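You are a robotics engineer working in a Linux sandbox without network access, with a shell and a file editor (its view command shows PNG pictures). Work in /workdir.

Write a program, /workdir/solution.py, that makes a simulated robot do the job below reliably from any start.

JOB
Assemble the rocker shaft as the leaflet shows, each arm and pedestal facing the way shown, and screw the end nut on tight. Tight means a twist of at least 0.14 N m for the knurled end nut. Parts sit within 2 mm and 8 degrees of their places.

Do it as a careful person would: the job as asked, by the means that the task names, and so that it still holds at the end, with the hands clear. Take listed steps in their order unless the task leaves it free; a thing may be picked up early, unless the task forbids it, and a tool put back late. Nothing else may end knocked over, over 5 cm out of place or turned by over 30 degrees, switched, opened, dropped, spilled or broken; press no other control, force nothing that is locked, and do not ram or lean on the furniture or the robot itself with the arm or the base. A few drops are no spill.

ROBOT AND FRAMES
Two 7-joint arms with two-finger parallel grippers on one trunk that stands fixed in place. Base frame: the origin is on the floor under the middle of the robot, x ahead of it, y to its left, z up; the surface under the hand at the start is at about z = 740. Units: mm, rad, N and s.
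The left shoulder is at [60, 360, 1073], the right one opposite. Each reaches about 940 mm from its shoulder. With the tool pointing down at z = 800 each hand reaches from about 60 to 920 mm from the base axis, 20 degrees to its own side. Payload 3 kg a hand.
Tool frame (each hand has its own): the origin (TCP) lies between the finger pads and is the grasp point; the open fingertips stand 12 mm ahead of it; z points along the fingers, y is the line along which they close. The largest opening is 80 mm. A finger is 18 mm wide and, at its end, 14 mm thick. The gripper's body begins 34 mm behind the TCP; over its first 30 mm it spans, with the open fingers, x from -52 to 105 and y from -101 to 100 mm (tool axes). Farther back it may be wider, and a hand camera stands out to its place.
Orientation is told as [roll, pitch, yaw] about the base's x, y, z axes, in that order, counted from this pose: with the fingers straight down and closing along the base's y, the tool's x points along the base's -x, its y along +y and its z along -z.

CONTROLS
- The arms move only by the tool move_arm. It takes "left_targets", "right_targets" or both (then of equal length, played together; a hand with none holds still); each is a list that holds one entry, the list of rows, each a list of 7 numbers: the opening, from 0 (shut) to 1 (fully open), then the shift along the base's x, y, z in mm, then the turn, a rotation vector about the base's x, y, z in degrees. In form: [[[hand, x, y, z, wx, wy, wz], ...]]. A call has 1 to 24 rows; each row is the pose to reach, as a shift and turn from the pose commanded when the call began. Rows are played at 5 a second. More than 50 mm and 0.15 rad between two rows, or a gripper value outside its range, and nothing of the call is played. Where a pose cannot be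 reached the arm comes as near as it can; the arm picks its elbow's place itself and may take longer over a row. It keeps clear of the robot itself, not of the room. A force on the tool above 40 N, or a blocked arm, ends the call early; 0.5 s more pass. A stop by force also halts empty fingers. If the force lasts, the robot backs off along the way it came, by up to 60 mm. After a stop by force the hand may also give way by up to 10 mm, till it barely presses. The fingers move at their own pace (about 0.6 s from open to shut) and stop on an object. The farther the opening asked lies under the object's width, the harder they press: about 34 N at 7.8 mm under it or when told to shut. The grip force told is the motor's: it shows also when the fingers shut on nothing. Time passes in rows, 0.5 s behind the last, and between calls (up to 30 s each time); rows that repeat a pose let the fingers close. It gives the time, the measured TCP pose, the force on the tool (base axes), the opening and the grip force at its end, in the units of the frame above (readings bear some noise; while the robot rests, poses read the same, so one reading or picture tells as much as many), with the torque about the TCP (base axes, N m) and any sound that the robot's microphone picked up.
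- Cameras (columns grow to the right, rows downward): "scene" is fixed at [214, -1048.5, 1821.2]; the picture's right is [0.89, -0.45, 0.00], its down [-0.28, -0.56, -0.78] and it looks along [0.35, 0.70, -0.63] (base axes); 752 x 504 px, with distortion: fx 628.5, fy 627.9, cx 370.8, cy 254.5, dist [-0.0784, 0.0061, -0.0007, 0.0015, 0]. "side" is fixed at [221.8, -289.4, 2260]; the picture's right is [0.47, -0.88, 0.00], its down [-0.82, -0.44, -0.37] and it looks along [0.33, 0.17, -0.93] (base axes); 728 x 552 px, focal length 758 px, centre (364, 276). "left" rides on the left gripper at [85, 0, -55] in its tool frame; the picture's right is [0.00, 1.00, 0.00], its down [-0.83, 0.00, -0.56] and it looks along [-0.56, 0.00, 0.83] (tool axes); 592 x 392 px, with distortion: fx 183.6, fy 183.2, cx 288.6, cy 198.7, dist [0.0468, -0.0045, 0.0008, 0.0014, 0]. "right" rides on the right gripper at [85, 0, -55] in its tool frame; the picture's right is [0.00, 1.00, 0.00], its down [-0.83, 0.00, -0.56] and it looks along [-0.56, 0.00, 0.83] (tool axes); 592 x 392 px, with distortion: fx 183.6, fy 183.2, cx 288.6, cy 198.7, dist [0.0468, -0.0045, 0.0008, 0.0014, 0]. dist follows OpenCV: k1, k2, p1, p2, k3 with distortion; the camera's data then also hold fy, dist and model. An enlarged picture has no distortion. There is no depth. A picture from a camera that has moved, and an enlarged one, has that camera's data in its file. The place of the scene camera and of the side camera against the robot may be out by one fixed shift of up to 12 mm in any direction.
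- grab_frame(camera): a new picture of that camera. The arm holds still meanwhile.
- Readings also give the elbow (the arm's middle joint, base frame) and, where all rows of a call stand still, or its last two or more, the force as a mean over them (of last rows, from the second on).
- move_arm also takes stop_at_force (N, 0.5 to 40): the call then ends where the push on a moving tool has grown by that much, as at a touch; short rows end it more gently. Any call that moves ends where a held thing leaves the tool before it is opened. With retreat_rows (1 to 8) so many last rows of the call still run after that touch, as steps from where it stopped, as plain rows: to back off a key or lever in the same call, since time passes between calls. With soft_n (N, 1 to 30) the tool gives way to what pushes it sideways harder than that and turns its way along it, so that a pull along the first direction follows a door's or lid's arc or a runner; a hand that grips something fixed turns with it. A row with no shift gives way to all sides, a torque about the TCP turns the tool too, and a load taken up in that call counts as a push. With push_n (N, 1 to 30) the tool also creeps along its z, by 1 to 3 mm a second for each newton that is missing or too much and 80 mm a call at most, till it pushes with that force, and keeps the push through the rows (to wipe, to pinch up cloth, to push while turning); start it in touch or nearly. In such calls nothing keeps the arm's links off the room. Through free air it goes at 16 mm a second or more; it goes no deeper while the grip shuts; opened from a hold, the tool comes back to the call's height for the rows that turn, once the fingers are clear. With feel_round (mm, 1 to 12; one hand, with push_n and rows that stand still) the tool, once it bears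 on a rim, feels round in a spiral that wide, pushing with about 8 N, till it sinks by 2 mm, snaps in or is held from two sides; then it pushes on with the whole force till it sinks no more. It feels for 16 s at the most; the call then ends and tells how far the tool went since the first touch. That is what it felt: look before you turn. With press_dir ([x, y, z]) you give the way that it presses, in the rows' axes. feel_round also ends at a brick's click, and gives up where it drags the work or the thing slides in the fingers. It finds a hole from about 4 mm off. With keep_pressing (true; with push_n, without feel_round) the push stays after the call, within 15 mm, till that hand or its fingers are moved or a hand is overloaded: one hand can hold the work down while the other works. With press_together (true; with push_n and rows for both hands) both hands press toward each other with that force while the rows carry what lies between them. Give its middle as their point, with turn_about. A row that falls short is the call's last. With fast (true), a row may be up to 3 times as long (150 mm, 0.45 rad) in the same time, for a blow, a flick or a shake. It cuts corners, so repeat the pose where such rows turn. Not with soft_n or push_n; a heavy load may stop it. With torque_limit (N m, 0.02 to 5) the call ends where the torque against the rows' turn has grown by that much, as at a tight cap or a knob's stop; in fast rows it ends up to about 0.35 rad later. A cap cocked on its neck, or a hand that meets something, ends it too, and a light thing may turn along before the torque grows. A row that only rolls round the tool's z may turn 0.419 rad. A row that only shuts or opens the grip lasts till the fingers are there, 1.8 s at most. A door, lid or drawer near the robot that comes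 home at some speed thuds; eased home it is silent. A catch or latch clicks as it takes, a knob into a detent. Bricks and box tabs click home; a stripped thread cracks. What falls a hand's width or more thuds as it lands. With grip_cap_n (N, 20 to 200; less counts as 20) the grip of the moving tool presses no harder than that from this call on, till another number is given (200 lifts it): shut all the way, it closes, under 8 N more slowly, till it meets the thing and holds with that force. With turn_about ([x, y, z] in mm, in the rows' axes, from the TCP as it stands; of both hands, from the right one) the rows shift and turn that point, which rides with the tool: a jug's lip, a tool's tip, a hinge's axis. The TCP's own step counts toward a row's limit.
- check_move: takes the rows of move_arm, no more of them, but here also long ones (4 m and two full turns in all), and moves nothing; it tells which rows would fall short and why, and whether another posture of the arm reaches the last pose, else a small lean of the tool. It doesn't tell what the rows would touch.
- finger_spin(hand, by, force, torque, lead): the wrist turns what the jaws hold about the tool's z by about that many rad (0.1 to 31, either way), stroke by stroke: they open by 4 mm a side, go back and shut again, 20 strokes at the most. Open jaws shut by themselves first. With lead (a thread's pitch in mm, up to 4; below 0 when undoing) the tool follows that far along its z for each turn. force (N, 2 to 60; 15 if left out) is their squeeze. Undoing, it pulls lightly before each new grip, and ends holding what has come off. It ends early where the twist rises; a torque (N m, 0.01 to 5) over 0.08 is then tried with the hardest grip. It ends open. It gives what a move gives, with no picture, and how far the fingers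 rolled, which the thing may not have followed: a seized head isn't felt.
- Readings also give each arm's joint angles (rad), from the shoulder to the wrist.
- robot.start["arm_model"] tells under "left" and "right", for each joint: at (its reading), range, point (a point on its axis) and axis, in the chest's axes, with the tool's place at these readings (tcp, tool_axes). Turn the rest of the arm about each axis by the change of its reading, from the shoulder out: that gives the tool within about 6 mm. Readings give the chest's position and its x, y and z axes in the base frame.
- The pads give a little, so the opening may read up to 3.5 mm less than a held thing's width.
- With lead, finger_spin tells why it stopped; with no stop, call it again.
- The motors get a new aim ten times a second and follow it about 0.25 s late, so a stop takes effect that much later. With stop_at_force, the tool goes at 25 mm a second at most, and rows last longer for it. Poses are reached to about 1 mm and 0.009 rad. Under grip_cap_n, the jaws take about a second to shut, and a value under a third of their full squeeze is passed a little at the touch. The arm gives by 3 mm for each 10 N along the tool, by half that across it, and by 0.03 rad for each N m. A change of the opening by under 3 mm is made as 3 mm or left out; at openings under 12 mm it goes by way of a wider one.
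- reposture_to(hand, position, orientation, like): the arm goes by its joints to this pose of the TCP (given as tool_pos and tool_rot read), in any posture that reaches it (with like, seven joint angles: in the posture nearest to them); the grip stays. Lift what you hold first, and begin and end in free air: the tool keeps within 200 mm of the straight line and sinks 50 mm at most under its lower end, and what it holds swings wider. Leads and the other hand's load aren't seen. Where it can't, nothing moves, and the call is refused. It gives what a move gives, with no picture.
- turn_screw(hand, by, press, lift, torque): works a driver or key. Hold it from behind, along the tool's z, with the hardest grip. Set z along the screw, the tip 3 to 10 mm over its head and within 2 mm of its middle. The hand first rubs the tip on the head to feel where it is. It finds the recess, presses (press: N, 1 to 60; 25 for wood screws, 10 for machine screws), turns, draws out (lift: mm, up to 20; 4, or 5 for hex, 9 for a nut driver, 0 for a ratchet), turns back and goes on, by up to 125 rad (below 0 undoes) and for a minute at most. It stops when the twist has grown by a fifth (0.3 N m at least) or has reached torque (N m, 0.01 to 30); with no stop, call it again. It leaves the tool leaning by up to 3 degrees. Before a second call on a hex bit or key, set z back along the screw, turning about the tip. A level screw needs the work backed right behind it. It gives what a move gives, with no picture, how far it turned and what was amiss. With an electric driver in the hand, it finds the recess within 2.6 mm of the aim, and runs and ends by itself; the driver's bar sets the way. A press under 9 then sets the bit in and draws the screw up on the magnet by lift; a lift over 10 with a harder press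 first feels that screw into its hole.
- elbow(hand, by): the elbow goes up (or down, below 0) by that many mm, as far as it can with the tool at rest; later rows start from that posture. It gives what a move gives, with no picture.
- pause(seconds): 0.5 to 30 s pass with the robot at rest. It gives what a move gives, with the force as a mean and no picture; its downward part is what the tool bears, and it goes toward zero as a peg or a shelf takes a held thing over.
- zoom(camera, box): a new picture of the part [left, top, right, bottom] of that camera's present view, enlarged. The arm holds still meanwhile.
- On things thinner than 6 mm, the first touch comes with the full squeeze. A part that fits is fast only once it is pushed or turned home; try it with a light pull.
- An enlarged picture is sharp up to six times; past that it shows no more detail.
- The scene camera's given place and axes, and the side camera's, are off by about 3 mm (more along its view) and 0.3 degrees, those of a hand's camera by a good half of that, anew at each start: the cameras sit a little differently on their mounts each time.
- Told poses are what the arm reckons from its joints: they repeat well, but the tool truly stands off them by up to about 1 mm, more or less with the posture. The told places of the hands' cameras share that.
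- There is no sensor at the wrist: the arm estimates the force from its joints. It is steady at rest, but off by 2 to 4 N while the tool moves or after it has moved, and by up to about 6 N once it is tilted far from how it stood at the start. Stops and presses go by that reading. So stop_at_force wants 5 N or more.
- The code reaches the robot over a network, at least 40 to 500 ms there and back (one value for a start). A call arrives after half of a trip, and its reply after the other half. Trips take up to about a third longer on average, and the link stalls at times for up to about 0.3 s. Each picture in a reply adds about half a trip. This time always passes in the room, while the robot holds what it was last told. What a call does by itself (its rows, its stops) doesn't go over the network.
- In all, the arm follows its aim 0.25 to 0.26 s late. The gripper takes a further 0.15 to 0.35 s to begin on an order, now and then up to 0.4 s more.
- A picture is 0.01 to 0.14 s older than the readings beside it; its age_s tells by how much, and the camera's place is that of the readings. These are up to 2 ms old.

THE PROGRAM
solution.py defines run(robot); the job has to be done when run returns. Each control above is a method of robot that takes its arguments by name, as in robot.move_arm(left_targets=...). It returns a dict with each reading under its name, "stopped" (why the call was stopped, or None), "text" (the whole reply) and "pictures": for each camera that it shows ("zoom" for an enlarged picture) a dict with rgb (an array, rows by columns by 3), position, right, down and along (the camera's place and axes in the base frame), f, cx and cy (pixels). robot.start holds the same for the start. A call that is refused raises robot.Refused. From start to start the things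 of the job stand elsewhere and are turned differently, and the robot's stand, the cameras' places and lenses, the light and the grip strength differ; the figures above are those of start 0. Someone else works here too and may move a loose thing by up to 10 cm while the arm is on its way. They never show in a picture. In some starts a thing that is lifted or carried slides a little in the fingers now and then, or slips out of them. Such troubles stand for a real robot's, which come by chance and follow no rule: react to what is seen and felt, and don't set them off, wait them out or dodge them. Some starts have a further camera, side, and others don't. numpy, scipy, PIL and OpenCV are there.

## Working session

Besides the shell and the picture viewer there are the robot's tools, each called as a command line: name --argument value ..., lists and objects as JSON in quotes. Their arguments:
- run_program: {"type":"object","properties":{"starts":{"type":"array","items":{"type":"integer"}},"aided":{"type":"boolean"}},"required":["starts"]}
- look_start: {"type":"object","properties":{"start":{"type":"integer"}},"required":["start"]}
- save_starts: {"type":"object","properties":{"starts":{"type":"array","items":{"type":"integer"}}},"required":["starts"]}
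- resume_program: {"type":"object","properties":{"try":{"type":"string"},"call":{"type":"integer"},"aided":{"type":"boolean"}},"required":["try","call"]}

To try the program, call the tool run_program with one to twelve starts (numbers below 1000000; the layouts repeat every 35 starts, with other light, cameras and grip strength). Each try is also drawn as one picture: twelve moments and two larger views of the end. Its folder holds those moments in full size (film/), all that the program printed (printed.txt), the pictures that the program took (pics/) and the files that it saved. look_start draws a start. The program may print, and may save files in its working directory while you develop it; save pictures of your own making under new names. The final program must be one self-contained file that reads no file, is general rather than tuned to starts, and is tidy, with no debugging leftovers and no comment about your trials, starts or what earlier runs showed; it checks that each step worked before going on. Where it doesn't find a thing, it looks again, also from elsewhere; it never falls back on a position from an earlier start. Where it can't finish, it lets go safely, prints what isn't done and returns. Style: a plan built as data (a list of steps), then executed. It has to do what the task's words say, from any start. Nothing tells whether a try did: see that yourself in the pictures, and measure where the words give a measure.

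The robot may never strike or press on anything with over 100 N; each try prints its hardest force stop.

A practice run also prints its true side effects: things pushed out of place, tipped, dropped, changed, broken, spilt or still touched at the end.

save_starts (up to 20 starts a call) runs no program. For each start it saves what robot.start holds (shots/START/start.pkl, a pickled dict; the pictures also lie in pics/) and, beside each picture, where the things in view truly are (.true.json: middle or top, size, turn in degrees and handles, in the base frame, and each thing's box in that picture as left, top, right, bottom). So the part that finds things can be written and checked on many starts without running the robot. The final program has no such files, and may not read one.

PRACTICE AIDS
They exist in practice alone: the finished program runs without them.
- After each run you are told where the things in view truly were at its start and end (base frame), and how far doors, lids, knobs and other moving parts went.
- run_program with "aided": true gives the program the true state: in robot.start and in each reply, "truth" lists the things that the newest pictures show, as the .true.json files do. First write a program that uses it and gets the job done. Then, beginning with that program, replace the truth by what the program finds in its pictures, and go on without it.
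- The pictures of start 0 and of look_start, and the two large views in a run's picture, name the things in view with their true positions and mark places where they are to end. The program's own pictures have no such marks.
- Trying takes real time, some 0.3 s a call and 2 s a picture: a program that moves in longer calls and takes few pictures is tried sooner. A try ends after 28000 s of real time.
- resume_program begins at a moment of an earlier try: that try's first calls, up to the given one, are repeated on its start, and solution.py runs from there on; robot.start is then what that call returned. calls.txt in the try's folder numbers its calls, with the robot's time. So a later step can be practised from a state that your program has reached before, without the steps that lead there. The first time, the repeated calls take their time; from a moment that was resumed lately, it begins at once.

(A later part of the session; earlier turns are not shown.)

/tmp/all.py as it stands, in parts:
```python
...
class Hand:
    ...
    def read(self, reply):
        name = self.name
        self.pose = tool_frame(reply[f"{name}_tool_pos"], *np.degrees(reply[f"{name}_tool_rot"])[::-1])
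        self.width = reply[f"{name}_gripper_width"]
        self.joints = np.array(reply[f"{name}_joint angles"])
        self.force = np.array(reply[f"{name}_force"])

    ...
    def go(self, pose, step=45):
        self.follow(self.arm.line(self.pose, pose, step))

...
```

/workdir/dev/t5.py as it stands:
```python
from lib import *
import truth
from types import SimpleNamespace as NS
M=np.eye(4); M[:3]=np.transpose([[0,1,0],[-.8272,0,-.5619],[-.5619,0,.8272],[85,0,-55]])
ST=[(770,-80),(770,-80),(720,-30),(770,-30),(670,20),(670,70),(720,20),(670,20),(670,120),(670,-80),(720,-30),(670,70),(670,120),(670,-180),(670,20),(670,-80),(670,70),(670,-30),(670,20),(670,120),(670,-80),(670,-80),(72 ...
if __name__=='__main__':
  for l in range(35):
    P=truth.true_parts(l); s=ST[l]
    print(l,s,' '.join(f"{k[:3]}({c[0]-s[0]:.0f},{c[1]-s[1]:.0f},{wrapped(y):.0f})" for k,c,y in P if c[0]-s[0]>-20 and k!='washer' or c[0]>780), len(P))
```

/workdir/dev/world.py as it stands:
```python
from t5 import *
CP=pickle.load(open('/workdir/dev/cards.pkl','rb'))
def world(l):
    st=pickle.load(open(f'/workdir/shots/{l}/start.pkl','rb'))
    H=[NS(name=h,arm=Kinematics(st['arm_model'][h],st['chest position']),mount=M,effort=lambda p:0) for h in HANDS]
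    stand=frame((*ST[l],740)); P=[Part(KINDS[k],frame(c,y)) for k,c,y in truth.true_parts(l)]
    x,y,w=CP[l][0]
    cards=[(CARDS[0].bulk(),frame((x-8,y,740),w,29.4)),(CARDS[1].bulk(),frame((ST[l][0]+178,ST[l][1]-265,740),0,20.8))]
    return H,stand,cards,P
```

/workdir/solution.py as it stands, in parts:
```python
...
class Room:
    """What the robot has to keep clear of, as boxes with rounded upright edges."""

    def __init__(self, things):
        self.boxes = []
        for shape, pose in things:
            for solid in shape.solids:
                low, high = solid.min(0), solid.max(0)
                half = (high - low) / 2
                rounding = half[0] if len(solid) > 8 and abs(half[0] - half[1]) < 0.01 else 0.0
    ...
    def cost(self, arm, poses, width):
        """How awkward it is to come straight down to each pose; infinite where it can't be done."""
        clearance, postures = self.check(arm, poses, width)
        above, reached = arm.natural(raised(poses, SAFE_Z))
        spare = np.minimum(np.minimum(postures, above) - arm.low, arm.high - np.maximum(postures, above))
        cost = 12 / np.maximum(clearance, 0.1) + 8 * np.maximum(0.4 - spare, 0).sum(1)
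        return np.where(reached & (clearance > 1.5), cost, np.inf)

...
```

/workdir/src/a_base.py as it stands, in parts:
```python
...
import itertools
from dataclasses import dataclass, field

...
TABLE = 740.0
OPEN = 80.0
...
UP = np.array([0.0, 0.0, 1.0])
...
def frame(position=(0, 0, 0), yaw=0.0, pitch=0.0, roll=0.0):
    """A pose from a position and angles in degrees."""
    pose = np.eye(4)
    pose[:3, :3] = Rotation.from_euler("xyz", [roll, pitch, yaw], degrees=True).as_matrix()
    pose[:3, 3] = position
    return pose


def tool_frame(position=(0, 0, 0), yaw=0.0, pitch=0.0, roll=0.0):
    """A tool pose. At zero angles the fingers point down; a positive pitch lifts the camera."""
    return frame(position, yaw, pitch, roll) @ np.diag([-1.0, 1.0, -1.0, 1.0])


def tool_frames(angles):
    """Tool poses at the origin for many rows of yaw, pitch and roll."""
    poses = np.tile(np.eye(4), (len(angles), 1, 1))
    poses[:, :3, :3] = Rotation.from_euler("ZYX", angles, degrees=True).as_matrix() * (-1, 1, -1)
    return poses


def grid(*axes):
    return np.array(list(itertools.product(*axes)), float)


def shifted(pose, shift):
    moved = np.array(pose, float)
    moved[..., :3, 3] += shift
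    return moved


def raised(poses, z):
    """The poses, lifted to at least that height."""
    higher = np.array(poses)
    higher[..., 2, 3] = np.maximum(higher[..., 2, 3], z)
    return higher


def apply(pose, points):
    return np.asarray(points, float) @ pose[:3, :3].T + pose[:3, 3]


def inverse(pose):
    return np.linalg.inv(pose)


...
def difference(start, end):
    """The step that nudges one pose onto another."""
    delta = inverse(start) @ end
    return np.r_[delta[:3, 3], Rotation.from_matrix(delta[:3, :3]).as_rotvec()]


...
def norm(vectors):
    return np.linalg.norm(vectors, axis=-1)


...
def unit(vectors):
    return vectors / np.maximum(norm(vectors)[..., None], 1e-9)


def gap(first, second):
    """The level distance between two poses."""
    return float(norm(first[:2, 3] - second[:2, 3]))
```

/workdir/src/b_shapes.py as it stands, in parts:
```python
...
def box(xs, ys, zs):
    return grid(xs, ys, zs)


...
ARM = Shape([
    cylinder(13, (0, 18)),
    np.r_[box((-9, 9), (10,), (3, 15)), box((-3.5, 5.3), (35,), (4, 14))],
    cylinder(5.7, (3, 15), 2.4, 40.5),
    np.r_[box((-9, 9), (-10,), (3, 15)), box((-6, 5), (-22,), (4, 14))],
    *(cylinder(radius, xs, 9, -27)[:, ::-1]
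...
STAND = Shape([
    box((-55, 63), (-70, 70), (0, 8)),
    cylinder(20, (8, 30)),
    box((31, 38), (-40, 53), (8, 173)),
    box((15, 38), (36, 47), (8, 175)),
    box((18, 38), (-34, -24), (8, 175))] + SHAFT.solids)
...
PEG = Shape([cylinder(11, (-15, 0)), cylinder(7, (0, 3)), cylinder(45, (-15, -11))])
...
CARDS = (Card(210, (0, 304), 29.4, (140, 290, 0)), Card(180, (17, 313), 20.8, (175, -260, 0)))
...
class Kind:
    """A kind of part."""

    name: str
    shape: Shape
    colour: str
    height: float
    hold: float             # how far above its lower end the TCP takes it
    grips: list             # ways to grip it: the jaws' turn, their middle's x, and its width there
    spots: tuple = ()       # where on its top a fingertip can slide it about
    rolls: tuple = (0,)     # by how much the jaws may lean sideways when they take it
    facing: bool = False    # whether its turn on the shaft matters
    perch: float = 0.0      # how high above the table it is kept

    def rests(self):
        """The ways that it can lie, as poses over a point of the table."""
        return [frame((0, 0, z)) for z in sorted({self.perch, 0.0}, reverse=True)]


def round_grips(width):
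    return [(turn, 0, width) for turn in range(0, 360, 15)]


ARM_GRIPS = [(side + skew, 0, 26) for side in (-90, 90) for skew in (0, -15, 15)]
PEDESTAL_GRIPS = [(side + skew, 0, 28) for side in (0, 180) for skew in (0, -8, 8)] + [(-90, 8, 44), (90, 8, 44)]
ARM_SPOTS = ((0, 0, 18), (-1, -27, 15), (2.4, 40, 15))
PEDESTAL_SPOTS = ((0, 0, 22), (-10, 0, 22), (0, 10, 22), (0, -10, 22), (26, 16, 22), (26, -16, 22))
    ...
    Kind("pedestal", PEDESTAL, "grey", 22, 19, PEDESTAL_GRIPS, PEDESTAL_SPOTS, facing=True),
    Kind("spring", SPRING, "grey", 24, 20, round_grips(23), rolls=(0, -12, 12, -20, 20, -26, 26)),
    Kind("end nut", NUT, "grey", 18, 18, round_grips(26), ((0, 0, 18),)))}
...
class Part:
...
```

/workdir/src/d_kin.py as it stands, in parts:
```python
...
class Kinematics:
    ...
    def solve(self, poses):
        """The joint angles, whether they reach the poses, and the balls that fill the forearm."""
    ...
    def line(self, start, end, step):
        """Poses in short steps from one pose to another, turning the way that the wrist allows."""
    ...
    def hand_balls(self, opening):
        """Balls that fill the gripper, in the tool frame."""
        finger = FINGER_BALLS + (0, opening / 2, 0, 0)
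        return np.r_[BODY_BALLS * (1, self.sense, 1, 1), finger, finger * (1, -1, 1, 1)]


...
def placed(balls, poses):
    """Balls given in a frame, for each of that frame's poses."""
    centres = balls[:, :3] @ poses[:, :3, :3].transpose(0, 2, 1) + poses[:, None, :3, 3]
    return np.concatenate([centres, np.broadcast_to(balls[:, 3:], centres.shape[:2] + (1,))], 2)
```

```bash
cd /workdir; python3 - <<'EOF'
p='src/b_shapes.py'; s=open(p).read()
s=s.replace('''    grips: list             # ways to grip it: the jaws' turn, their middle's x, and its width there
''','''    grips: list             # ways to grip it: the jaws' turn, their middle's x, its width there, their skew
''')
s=s.replace('''    rolls: tuple = (0,)     # by how much the jaws may lean sideways when they take it
''','''    roll: float = 14.0      # by how much the jaws may lean sideways when they only move it aside
''')
s=s.replace("[(turn, 0, width) for turn in range(0, 360, 15)]","[(turn, 0, width, 0) for turn in range(0, 360, 12)]")
a=s.index('ARM_GRIPS ='); b=s.index('ARM_SPOTS =')
s=s[:a]+'''ARM_GRIPS = [(turn, 0, 26, skew) for turn in (-90, 90) for skew in range(-36, 37, 9)]
PEDESTAL_GRIPS = [(turn, x, width, skew) for turn, x, width in ((0, 0, 28), (180, 0, 28), (-90, 8, 44), (90, 8, 44))
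                  for skew in range(-27, 28, 9)]
'''+s[b:]
s=s.replace("rolls=(0, -12, 12, -20, 20, -26, 26)","roll=26")
open(p,'w').write(s)
EOF
cat > src/e_plan.py <<'EOF'

# ------------------------------------------------------------------------------------ planning

SAFE_Z = 995.0      # a TCP this high carries any part over the shaft
ROOMY = 20.0        # more clearance than this counts as the same
TIGHT = 9.0         # with less clearance than this, the arm feels its way
EASY = 9.0          # a way that costs no more than this needs no improving
PITCHES = (0, -9, 10, -18, 20, -26, 30, 42, 54)
BAYS = ((50, -140, 0), (50, 140, 0))    # beside the stand, where a hand has room


class Room:
    """What the robot has to keep clear of, as boxes with rounded upright edges."""

    def __init__(self, things):
        self.boxes = []
        for shape, pose in things:
            for solid in shape.solids:
                low, high = solid.min(0), solid.max(0)
                half = (high - low) / 2
                rounding = half[0] if len(solid) > 8 and abs(half[0] - half[1]) < 0.01 else 0.0
                bounds = apply(pose, box(*zip(low, high)))
                self.boxes.append((bounds.min(0), bounds.max(0), pose @ frame(low + half),
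                                   half - (rounding, rounding, 0), rounding))
        self.boxes.sort(key=lambda entry: -entry[1][2])

    def clearance(self, balls):
        """For each set of balls, the least distance to a box; far below zero if one is in the table."""
        flat = balls.reshape(-1, 4)
        least = np.where(flat[:, 2] - flat[:, 3] < TABLE, -ROOMY, ROOMY)
        x, y, z, radius = flat.T
        spans = np.array([x - radius, x + radius, y - radius, y + radius, z - radius])
        index = np.arange(len(flat))
        for low, high, pose, half, rounding in self.boxes:
            kept = spans[4] < high[2] + ROOMY
            if kept.sum() < 0.7 * len(kept):
                spans, index = spans[:, kept], index[kept]
            near = index[(spans[0] < high[0] + ROOMY) & (spans[1] > low[0] - ROOMY) & (spans[4] < high[2] + ROOMY)
                         & (spans[2] < high[1] + ROOMY) & (spans[3] > low[1] - ROOMY)]
            beyond = np.maximum(np.abs((flat[near, :3] - pose[:3, 3]) @ pose[:3, :3]) - half, 0)
            level = np.maximum(np.hypot(beyond[:, 0], beyond[:, 1]) - rounding, 0)
            least[near] = np.minimum(least[near], np.hypot(level, beyond[:, 2]) - radius[near])
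        return least.reshape(balls.shape[:-1]).min(-1)

    def check(self, arm, poses, opening, load=None):
        """The clearance at each tool pose, far below zero out of reach, and the arm's strain there."""
        joints, reached, forearm = arm.solve(poses)
        clearance = np.where(reached, self.clearance(forearm), -99.0)
        balls = arm.hand_balls(opening) if load is None else np.r_[arm.hand_balls(opening), load]
        open_question = clearance > -8
        clearance[open_question] = np.minimum(clearance[open_question],
                                              self.clearance(placed(balls, poses[open_question])))
        return clearance, arm.strain(joints)

    def cost(self, arm, poses, opening):
        """How awkward it is to come straight down to each pose; infinite where it can't be done."""
        clearance, strain = self.check(arm, poses, opening)
        possible = (clearance > 1) & arm.solve(raised(poses, SAFE_Z))[1]
        return np.where(possible, 12 / np.maximum(clearance, 1) + strain, np.inf)

    def shows(self, cameras, point):
        """Whether each hand camera has a free view of a point on the table, ahead of the fingers."""
        eyes, target = cameras[:, :3, 3], point + 24 * UP
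        shares = np.linspace(0, 1, 25)[:, None]
        cone = np.dstack([target + shares * (eyes - target)[:, None], np.tile(18 * (1 - shares), (len(eyes), 1, 1))])
        x, y, z = np.einsum("ni,nij->jn", point - eyes, cameras[:, :3, :3])
        return (self.clearance(cone) > 0) & (np.abs(x) < 0.9 * z) & (-0.75 * z < y) & (y < 0.15 * z)

    def route(self, arm, start, goal, opening, load=None, shaft=None):
        """Tool poses that go up and across until they are over the goal; or None.

        A load stays as low as is clear, and for the shaft it rises only when it is near.
        """
        is_short = gap(start, goal) < 40 and norm(difference(start, goal)[3:]) < 0.3
        heights = (0, 800, 860) * bool(is_short or load is not None) + (SAFE_Z, 1040, 1090)
        ways = [[raised(start, z), raised(goal, z)] for z in heights]
        if shaft is not None:
            sides = unit((start - shaft)[:3, 3] * (1, 1, 0)), np.array([-1, 0, 0])
            feet = [shifted(goal, 130 * side - (0, 0, goal[2, 3])) for side in sides]
            ways = [[raised(start, z), raised(foot, z), raised(foot, goal[2, 3] + 10), shifted(goal, 10 * UP)]
                    for z in (800, 860) for foot in feet if gap(start, shaft) > 150] + ways[3:]
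        middle = (540, (start[1, 3] + goal[1, 3]) / 2, 1070)
        ways.append([raised(start, 1070), *(shifted(end, middle - end[:3, 3]) for end in (start, goal)),
                     raised(goal, 1070)])
        for stops in ways:
            across = np.concatenate([arm.line(*ends, 15) for ends in zip(stops, stops[1:])])
            if self.check(arm, np.array([stops[0], *across]), opening, load)[0].min() > TIGHT:
                step = 45 if load is None else 30
                return np.concatenate([arm.line(*ends, step) for ends in zip([start, *stops], stops)])
        return None


def load_balls(shape, pose):
    """Small balls that mark out a shape."""
    points = np.vstack([solid[::max(1, len(solid) // 12)] for solid in shape.solids])
    return np.c_[apply(pose, points), np.full(len(points), 1)]


def cheapest(ways):
    return min(filter(None, ways), key=lambda way: way.cost, default=None)


@dataclass
class Lookout:
    """A place from which a hand can look at something."""

    cost: float
    hand: "Hand"
    pose: np.ndarray


def lookout(room, hand, point, heights):
    """The best place from which a hand can look at a point on the table; or None."""
    yaw, ahead, z = grid(range(-180, 180, 30), (0, 60, 120, 180, 250), heights).T
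    poses = tool_frames(np.c_[yaw, 0 * yaw, 0 * yaw])
    poses[:, :3, 3] = point + (ahead[:, None] - 85) * poses[:, :3, 0]
    poses[:, 2, 3] = z
    cameras = poses @ hand.mount
    costs = 4 * room.cost(hand.arm, poses, hand.opening) + np.abs(yaw) / 60 + hand.effort(poses)
    costs += norm(cameras[:, :3, 3] - point) / 60 + 3 * np.abs(ahead / (z - TABLE) - 0.4)
    costs[~room.shows(cameras, point)] = np.inf
    return Lookout(costs.min(), hand, poses[costs.argmin()]) if np.isfinite(costs.min()) else None


@dataclass
class Grasp:
    """A way to take a part, and where it is to be let go."""

    cost: float
    hand: "Hand"
    part: Part
    pose: np.ndarray        # the tool's pose at the grasp
    opening: float          # the jaws' opening on the way down
    width: float            # the part's width between the pads
    held: np.ndarray        # the part's pose in the tool frame, once the pads have squared it
    target: np.ndarray = None


def grasps(room, hand, part, pitches=PITCHES, rough=False):
    """The ways in which a hand can take a part, the best first. A rough grasp may turn or tilt it."""
    kind = part.kind
    rolls = np.array([0, -0.5, 0.5, -1, 1] if rough else [0]) * kind.roll
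    number, pitch, roll = grid(range(len(kind.grips)), pitches, rolls).T
    turn, x, width, skew = np.array(kind.grips, float)[np.int32(number)].T
    closing = tool_frames(np.c_[turn, 0 * x, 0 * x])[:, :3, 1] @ part.pose[:3, :3].T
    yaw = np.degrees(np.arctan2(-closing[:, 0], closing[:, 1])) + skew
    places = apply(part.pose, np.c_[x, 0 * x, 0 * x + kind.height / 2]) + (kind.hold - kind.height / 2) * UP
    poses = shifted(tool_frames(np.c_[yaw, pitch, roll]), places)
    poses = raised(poses, TABLE + 3 - (poses[:, 2, :3] @ box((-9, 9), (-33, 33), (12,)).T).min(1))
    usable = (np.abs(closing[:, 2]) < 0.15) & (rough | (np.abs(skew) <= (18 if kind.shape is ARM else 9)))
    costs, openings = np.full(len(poses), np.inf), width + 16
    for size, spare in itertools.product(set(width), (16, 8)):
        chosen = np.flatnonzero(usable & (width == size))
        cost = room.cost(hand.arm, poses[chosen], size + spare) + (16 - spare) / 4
        openings[chosen[cost < costs[chosen]]] = size + spare
        costs[chosen] = np.minimum(cost, costs[chosen])
    costs += np.abs(pitch) / 8 + np.abs(roll) / 4 + np.abs(skew) / 9 + width / 20 + hand.effort(poses)
    for i in np.argsort(costs)[:np.isfinite(costs).sum()]:
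        held = inverse(tool_frame(poses[i, :3, 3], yaw[i], pitch[i])) @ part.pose
        yield Grasp(costs[i], hand, part, poses[i], openings[i], width[i], held)


def transfer(room, ways, targets, bias):
    """The best of these grasps that can bring the part to one of the targets, which each add a cost."""
    best = None
    for grasp in ways:
        if best and best.cost < grasp.cost + 1.5:
            break
        drops, arm = targets @ inverse(grasp.held), grasp.hand.arm
        costs = room.cost(arm, drops, grasp.width + 4) + np.abs(arm.angles(drops)[:, 0]) / 150 + bias
        if np.isfinite(costs.min()):
            best = cheapest([best, replace(grasp, cost=grasp.cost + costs.min(), target=targets[costs.argmin()])])
    return best


@dataclass
class Slide:
    """A way to slide a part over the table under one fingertip."""

    cost: float
    hand: "Hand"
    part: Part
    pose: np.ndarray        # the tool's pose at the touch
    shift: np.ndarray
    opening: float = OPEN


def free_runs(room, part):
    """Straight runs, as rows of shifts, along which a part can slide without a bump."""
    marks = load_balls(part.kind.shape, part.pose)
    marks[:, 2] = TABLE + 3
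    least = min(2.0, room.clearance(marks) - 0.1)
    for angle in np.radians(range(0, 360, 20)):
        shifts = np.outer(np.arange(12, 150, 12), (np.cos(angle), np.sin(angle), 0, 0))
        yield shifts[:np.cumprod(room.clearance(marks + shifts[:, None]) > least).sum(), :3]


def slides(room, hand, part):
    """For each place to which a hand can slide a part, the best way to do so."""
    angles = grid(range(-180, 180, 9), range(-30, 61, 9), range(-48, 49, 9))
    turns = tool_frames(angles)
    corners = box((-9, 9), (-54, -40, 40, 54), (12,)) @ turns[:, :3, :3].transpose(0, 2, 1)
    weights = np.exp(corners[..., 2].min(1, keepdims=True) - corners[..., 2])[..., None]
    tips = (weights * corners).sum(1) / weights.sum(1)
    poses = np.concatenate([shifted(turns, spot - 2 * UP - tips) for spot in apply(part.pose, part.kind.spots)])
    starts, awkward = room.check(hand.arm, poses, OPEN)
    awkward += np.resize(np.abs(angles[:, 1:]).sum(1) / 30, len(poses)) + 3 * (np.arange(len(poses)) >= len(turns))
    starts[~hand.arm.solve(raised(poses, SAFE_Z))[1]] = -99
    chosen = np.argsort(awkward - starts)[:min(400, np.sum(starts > -5))]
    for shifts in free_runs(room, part):
        alive, least = chosen, starts[chosen]
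        for shift in shifts:
            least = np.minimum(least, room.check(hand.arm, shifted(poses[alive], shift), OPEN)[0])
            alive, least = alive[least > -5], least[least > -5]
            if not len(alive):
                break
            costs = 90 / (least + 8) + awkward[alive]
            yield Slide(costs.min(), hand, part, poses[alive[costs.argmin()]], shift)


def best_slide(room, hands, part, stand):
    """The slide after which a part is easiest to take, else the one that brings it most into the open."""
    def shade(shift):
        return norm((part.pose[:3, 3] + shift - apply(stand, BAYS))[:, :2]).min()

    def trouble(slide):
        there = Part(part.kind, shifted(part.pose, slide.shift))
        grasp = cheapest(next(grasps(room, hand, there, rough=True), None) for hand in hands)
        return min(grasp.cost, 25) if grasp else 25 + shade(slide.shift) / 5

    options = [slide for hand in hands for slide in slides(room, hand, part)]
    options.sort(key=lambda slide: slide.cost + shade(slide.shift) / 6)
    judged = []
    for slide in options:
        if len(judged) < 24 and all(norm(slide.shift - other.shift) > 18 for other in judged):
            judged.append(replace(slide, cost=slide.cost / 2 + trouble(slide)))
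    return cheapest(judged)
EOF
sed -i 's/^from dataclasses import dataclass, field/from dataclasses import dataclass, field, replace/' src/a_base.py
cat > dev/t10.py <<'EOF'
from world import *
def plot(l,stand,cards,P,pegs):
    im=np.full((420,560,3),255,np.uint8)
    for shape,pose,col in [(STAND,stand,(0,120,0))]+[(*x,(200,160,60)) for x in pegs]+[(c.foot(),x[1],(0,0,0)) for c,x in zip(CARDS,cards)]+[(p.kind.shape,p.pose,(200,0,0)) for p in P]:
        for s in shape.solids:
            q=apply(pose,s)[:,:2]-ST[l]; cv2.polylines(im,[cv2.convexHull(np.int32(np.c_[280-q[:,1],260-q[:,0]]))],True,col)
    cv2.putText(im,f'L{l} {ST[l]}',(5,410),0,.5,(0,0,0)); cv2.imwrite(f'/tmp/w{l}.png',im[...,::-1])
def sim(l):
    H,stand,cards,P=world(l); t=time.time()
    pegs=[(PEG,p.pose) for p in P if p.kind.perch]
    stack=[(ARM,stand@frame((0,0,z))) for z in (37,77,125)]
    room=lambda p,st=[]:Room([(STAND,stand)]+cards+st+pegs+[(q.kind.shape,q.pose) for q in P if q is not p])
    def direct(p):
        nut=p.kind.name=='end nut'; r=room(None,stack)
        T=np.array([stand@frame((0,0,z),y) for y in ([0] if p.kind.facing else range(0,360,30)) for z in ((195,) if nut else (172,178))])
        return cheapest(transfer(r,grasps(r,h,p,(0,) if nut else PITCHES),T,0) for h in H)
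    def move(p):
        T=np.array([frame((480,0,800),y) for y in range(0,360,30)]); r=room(None)
        return cheapest(transfer(r,grasps(r,h,p,rough=True),T,0) for h in H)
    log=''; stuck=list(P); rel=lambda p:f'{p.kind.name[:3]}{(p.pose[:2,3]-ST[l]).round().astype(int).tolist()}'.replace(' ','')
    slid=[]
    for it in range(12):
        stuck=[p for p in stuck if (lambda d:d is None or d.cost>EASY)(direct(p))]
        if not stuck: break
        m=cheapest(move(p) for p in stuck)
        if not m or m.cost>12+4*(m.part in slid):
            near=[p for p in P if not p.kind.perch and p not in stuck and min(gap(p.pose,q.pose) for q in stuck)<130]
            n=cheapest(move(p) for p in near)
            s=None if n else cheapest(best_slide(room(p),H,p,stand) for p in stuck if p.kind.spots)
            if n: m=n
            elif s and (not m or s.cost<m.cost+2):
                p=s.part; log+=f' SLIDE {rel(p)}{s.hand.name[0]}cl{room(p).check(s.hand.arm,s.pose[None],80)[0][0]:.0f}'; p.pose=shifted(p.pose,s.shift); slid.append(p); continue
        if not m: log+=f' STUCK {[rel(p) for p in stuck]}'; plot(l,stand,cards,P,pegs); break
        p=m.part; a=m.hand.arm.angles(m.pose[None])[0].round()
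        log+=f' MOVE {rel(p)}{m.hand.name[0]}{a[1:].astype(int).tolist()}c{m.cost:.0f}'; P.remove(p)
        if p in stuck: stuck.remove(p)
    if log: print(l,log.replace(', ',','),round(time.time()-t),flush=True)
for l in map(int,sys.argv[1:]): sim(l)
EOF
export OMP_NUM_THREADS=1 OPENBLAS_NUM_THREADS=1; (python3 dev/t10.py $(seq 0 16) > /tmp/o1 2>&1 & python3 dev/t10.py $(seq 17 34) > /tmp/o2 2>&1; wait); cat /tmp/o1 /tmp/o2
```

```text
0  MOVE blu[-194,390]l[10,0]c5 MOVE blu[51,166]l[0,7]c7 SLIDE end[144,-97]rcl14 MOVE end[121,-227]r[20,0]c6 4
1  MOVE red[7,330]l[0,0]c4 MOVE red[-83,283]l[0,0]c4 3
2  SLIDE ped[143,-100]rcl18 4
3  MOVE spr[82,-50]r[54,-13]c18 2
4  SLIDE blu[166,-58]rcl9 MOVE blu[106,-58]r[0,14]c11 3
5  MOVE blu[32,139]l[0,0]c7 SLIDE ped[79,25]lcl12 MOVE ped[103,66]l[10,7]c8 SLIDE ped[154,37]lcl2 MOVE ped[90,91]l[10,-7]c9 10
6  SLIDE end[104,-44]rcl13 4
8  SLIDE blu[180,-34]lcl0 3
9  MOVE spr[118,-9]r[-9,-13]c10 SLIDE ped[185,6]rcl3 MOVE ped[149,-57]r[0,14]c9 4
10  MOVE end[128,-170]r[-9,0]c5 SLIDE ped[151,-55]rcl9 MOVE ped[130,-173]r[-9,0]c7 4
11  MOVE spr[165,-69]r[10,-26]c17 1
12  MOVE red[91,260]l[0,0]c8 MOVE ped[113,-5]l[-18,7]c11 2
13  MOVE blu[91,180]r[10,-7]c9 SLIDE blu[189,34]rcl2 3
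14  MOVE red[122,-75]r[-18,0]c9 2
16  MOVE ped[168,49]l[10,-14]c11 SLIDE end[125,-35]lcl4 MOVE end[100,107]l[10,0]c5 4
17  MOVE blu[110,-134]r[0,-7]c9 1
19  SLIDE blu[168,-40]lcl9 MOVE blu[134,-28]l[0,14]c12 4
20  MOVE ped[54,123]r[0,0]c4 SLIDE ped[132,51]lcl13 5
21  MOVE ped[160,-42]r[0,14]c11 1
23  SLIDE ped[124,21]lcl13 6
24  MOVE blu[50,163]l[0,7]c9 SLIDE ped[166,-40]rcl-2 SLIDE ped[170,-63]rcl-3 MOVE ped[102,-88]r[-18,-14]c13 4
25  SLIDE ped[172,-6]rcl-3 SLIDE ped[117,-53]rcl16 MOVE ped[106,-49]r[42,7]c15 5
26  MOVE end[115,55]l[20,-14]c10 1
27  MOVE blu[58,174]l[0,0]c9 SLIDE red[115,-53]rcl17 MOVE red[103,-74]r[-18,7]c12 3
29  MOVE red[143,14]l[0,14]c10 2
30  MOVE red[99,128]l[0,14]c9 MOVE end[115,-79]r[-18,7]c9 SLIDE ped[108,42]lcl10 5
31  SLIDE ped[157,-3]lcl13 5
32  MOVE ped[107,83]l[10,0]c9 SLIDE red[191,-41]lcl9 3
33  SLIDE blu[124,-7]rcl9 SLIDE blu[101,-15]lcl12 SLIDE blu[105,-38]rcl20 SLIDE blu[116,-42]rcl7 MOVE blu[152,-42]r[30,-7]c15 6
```

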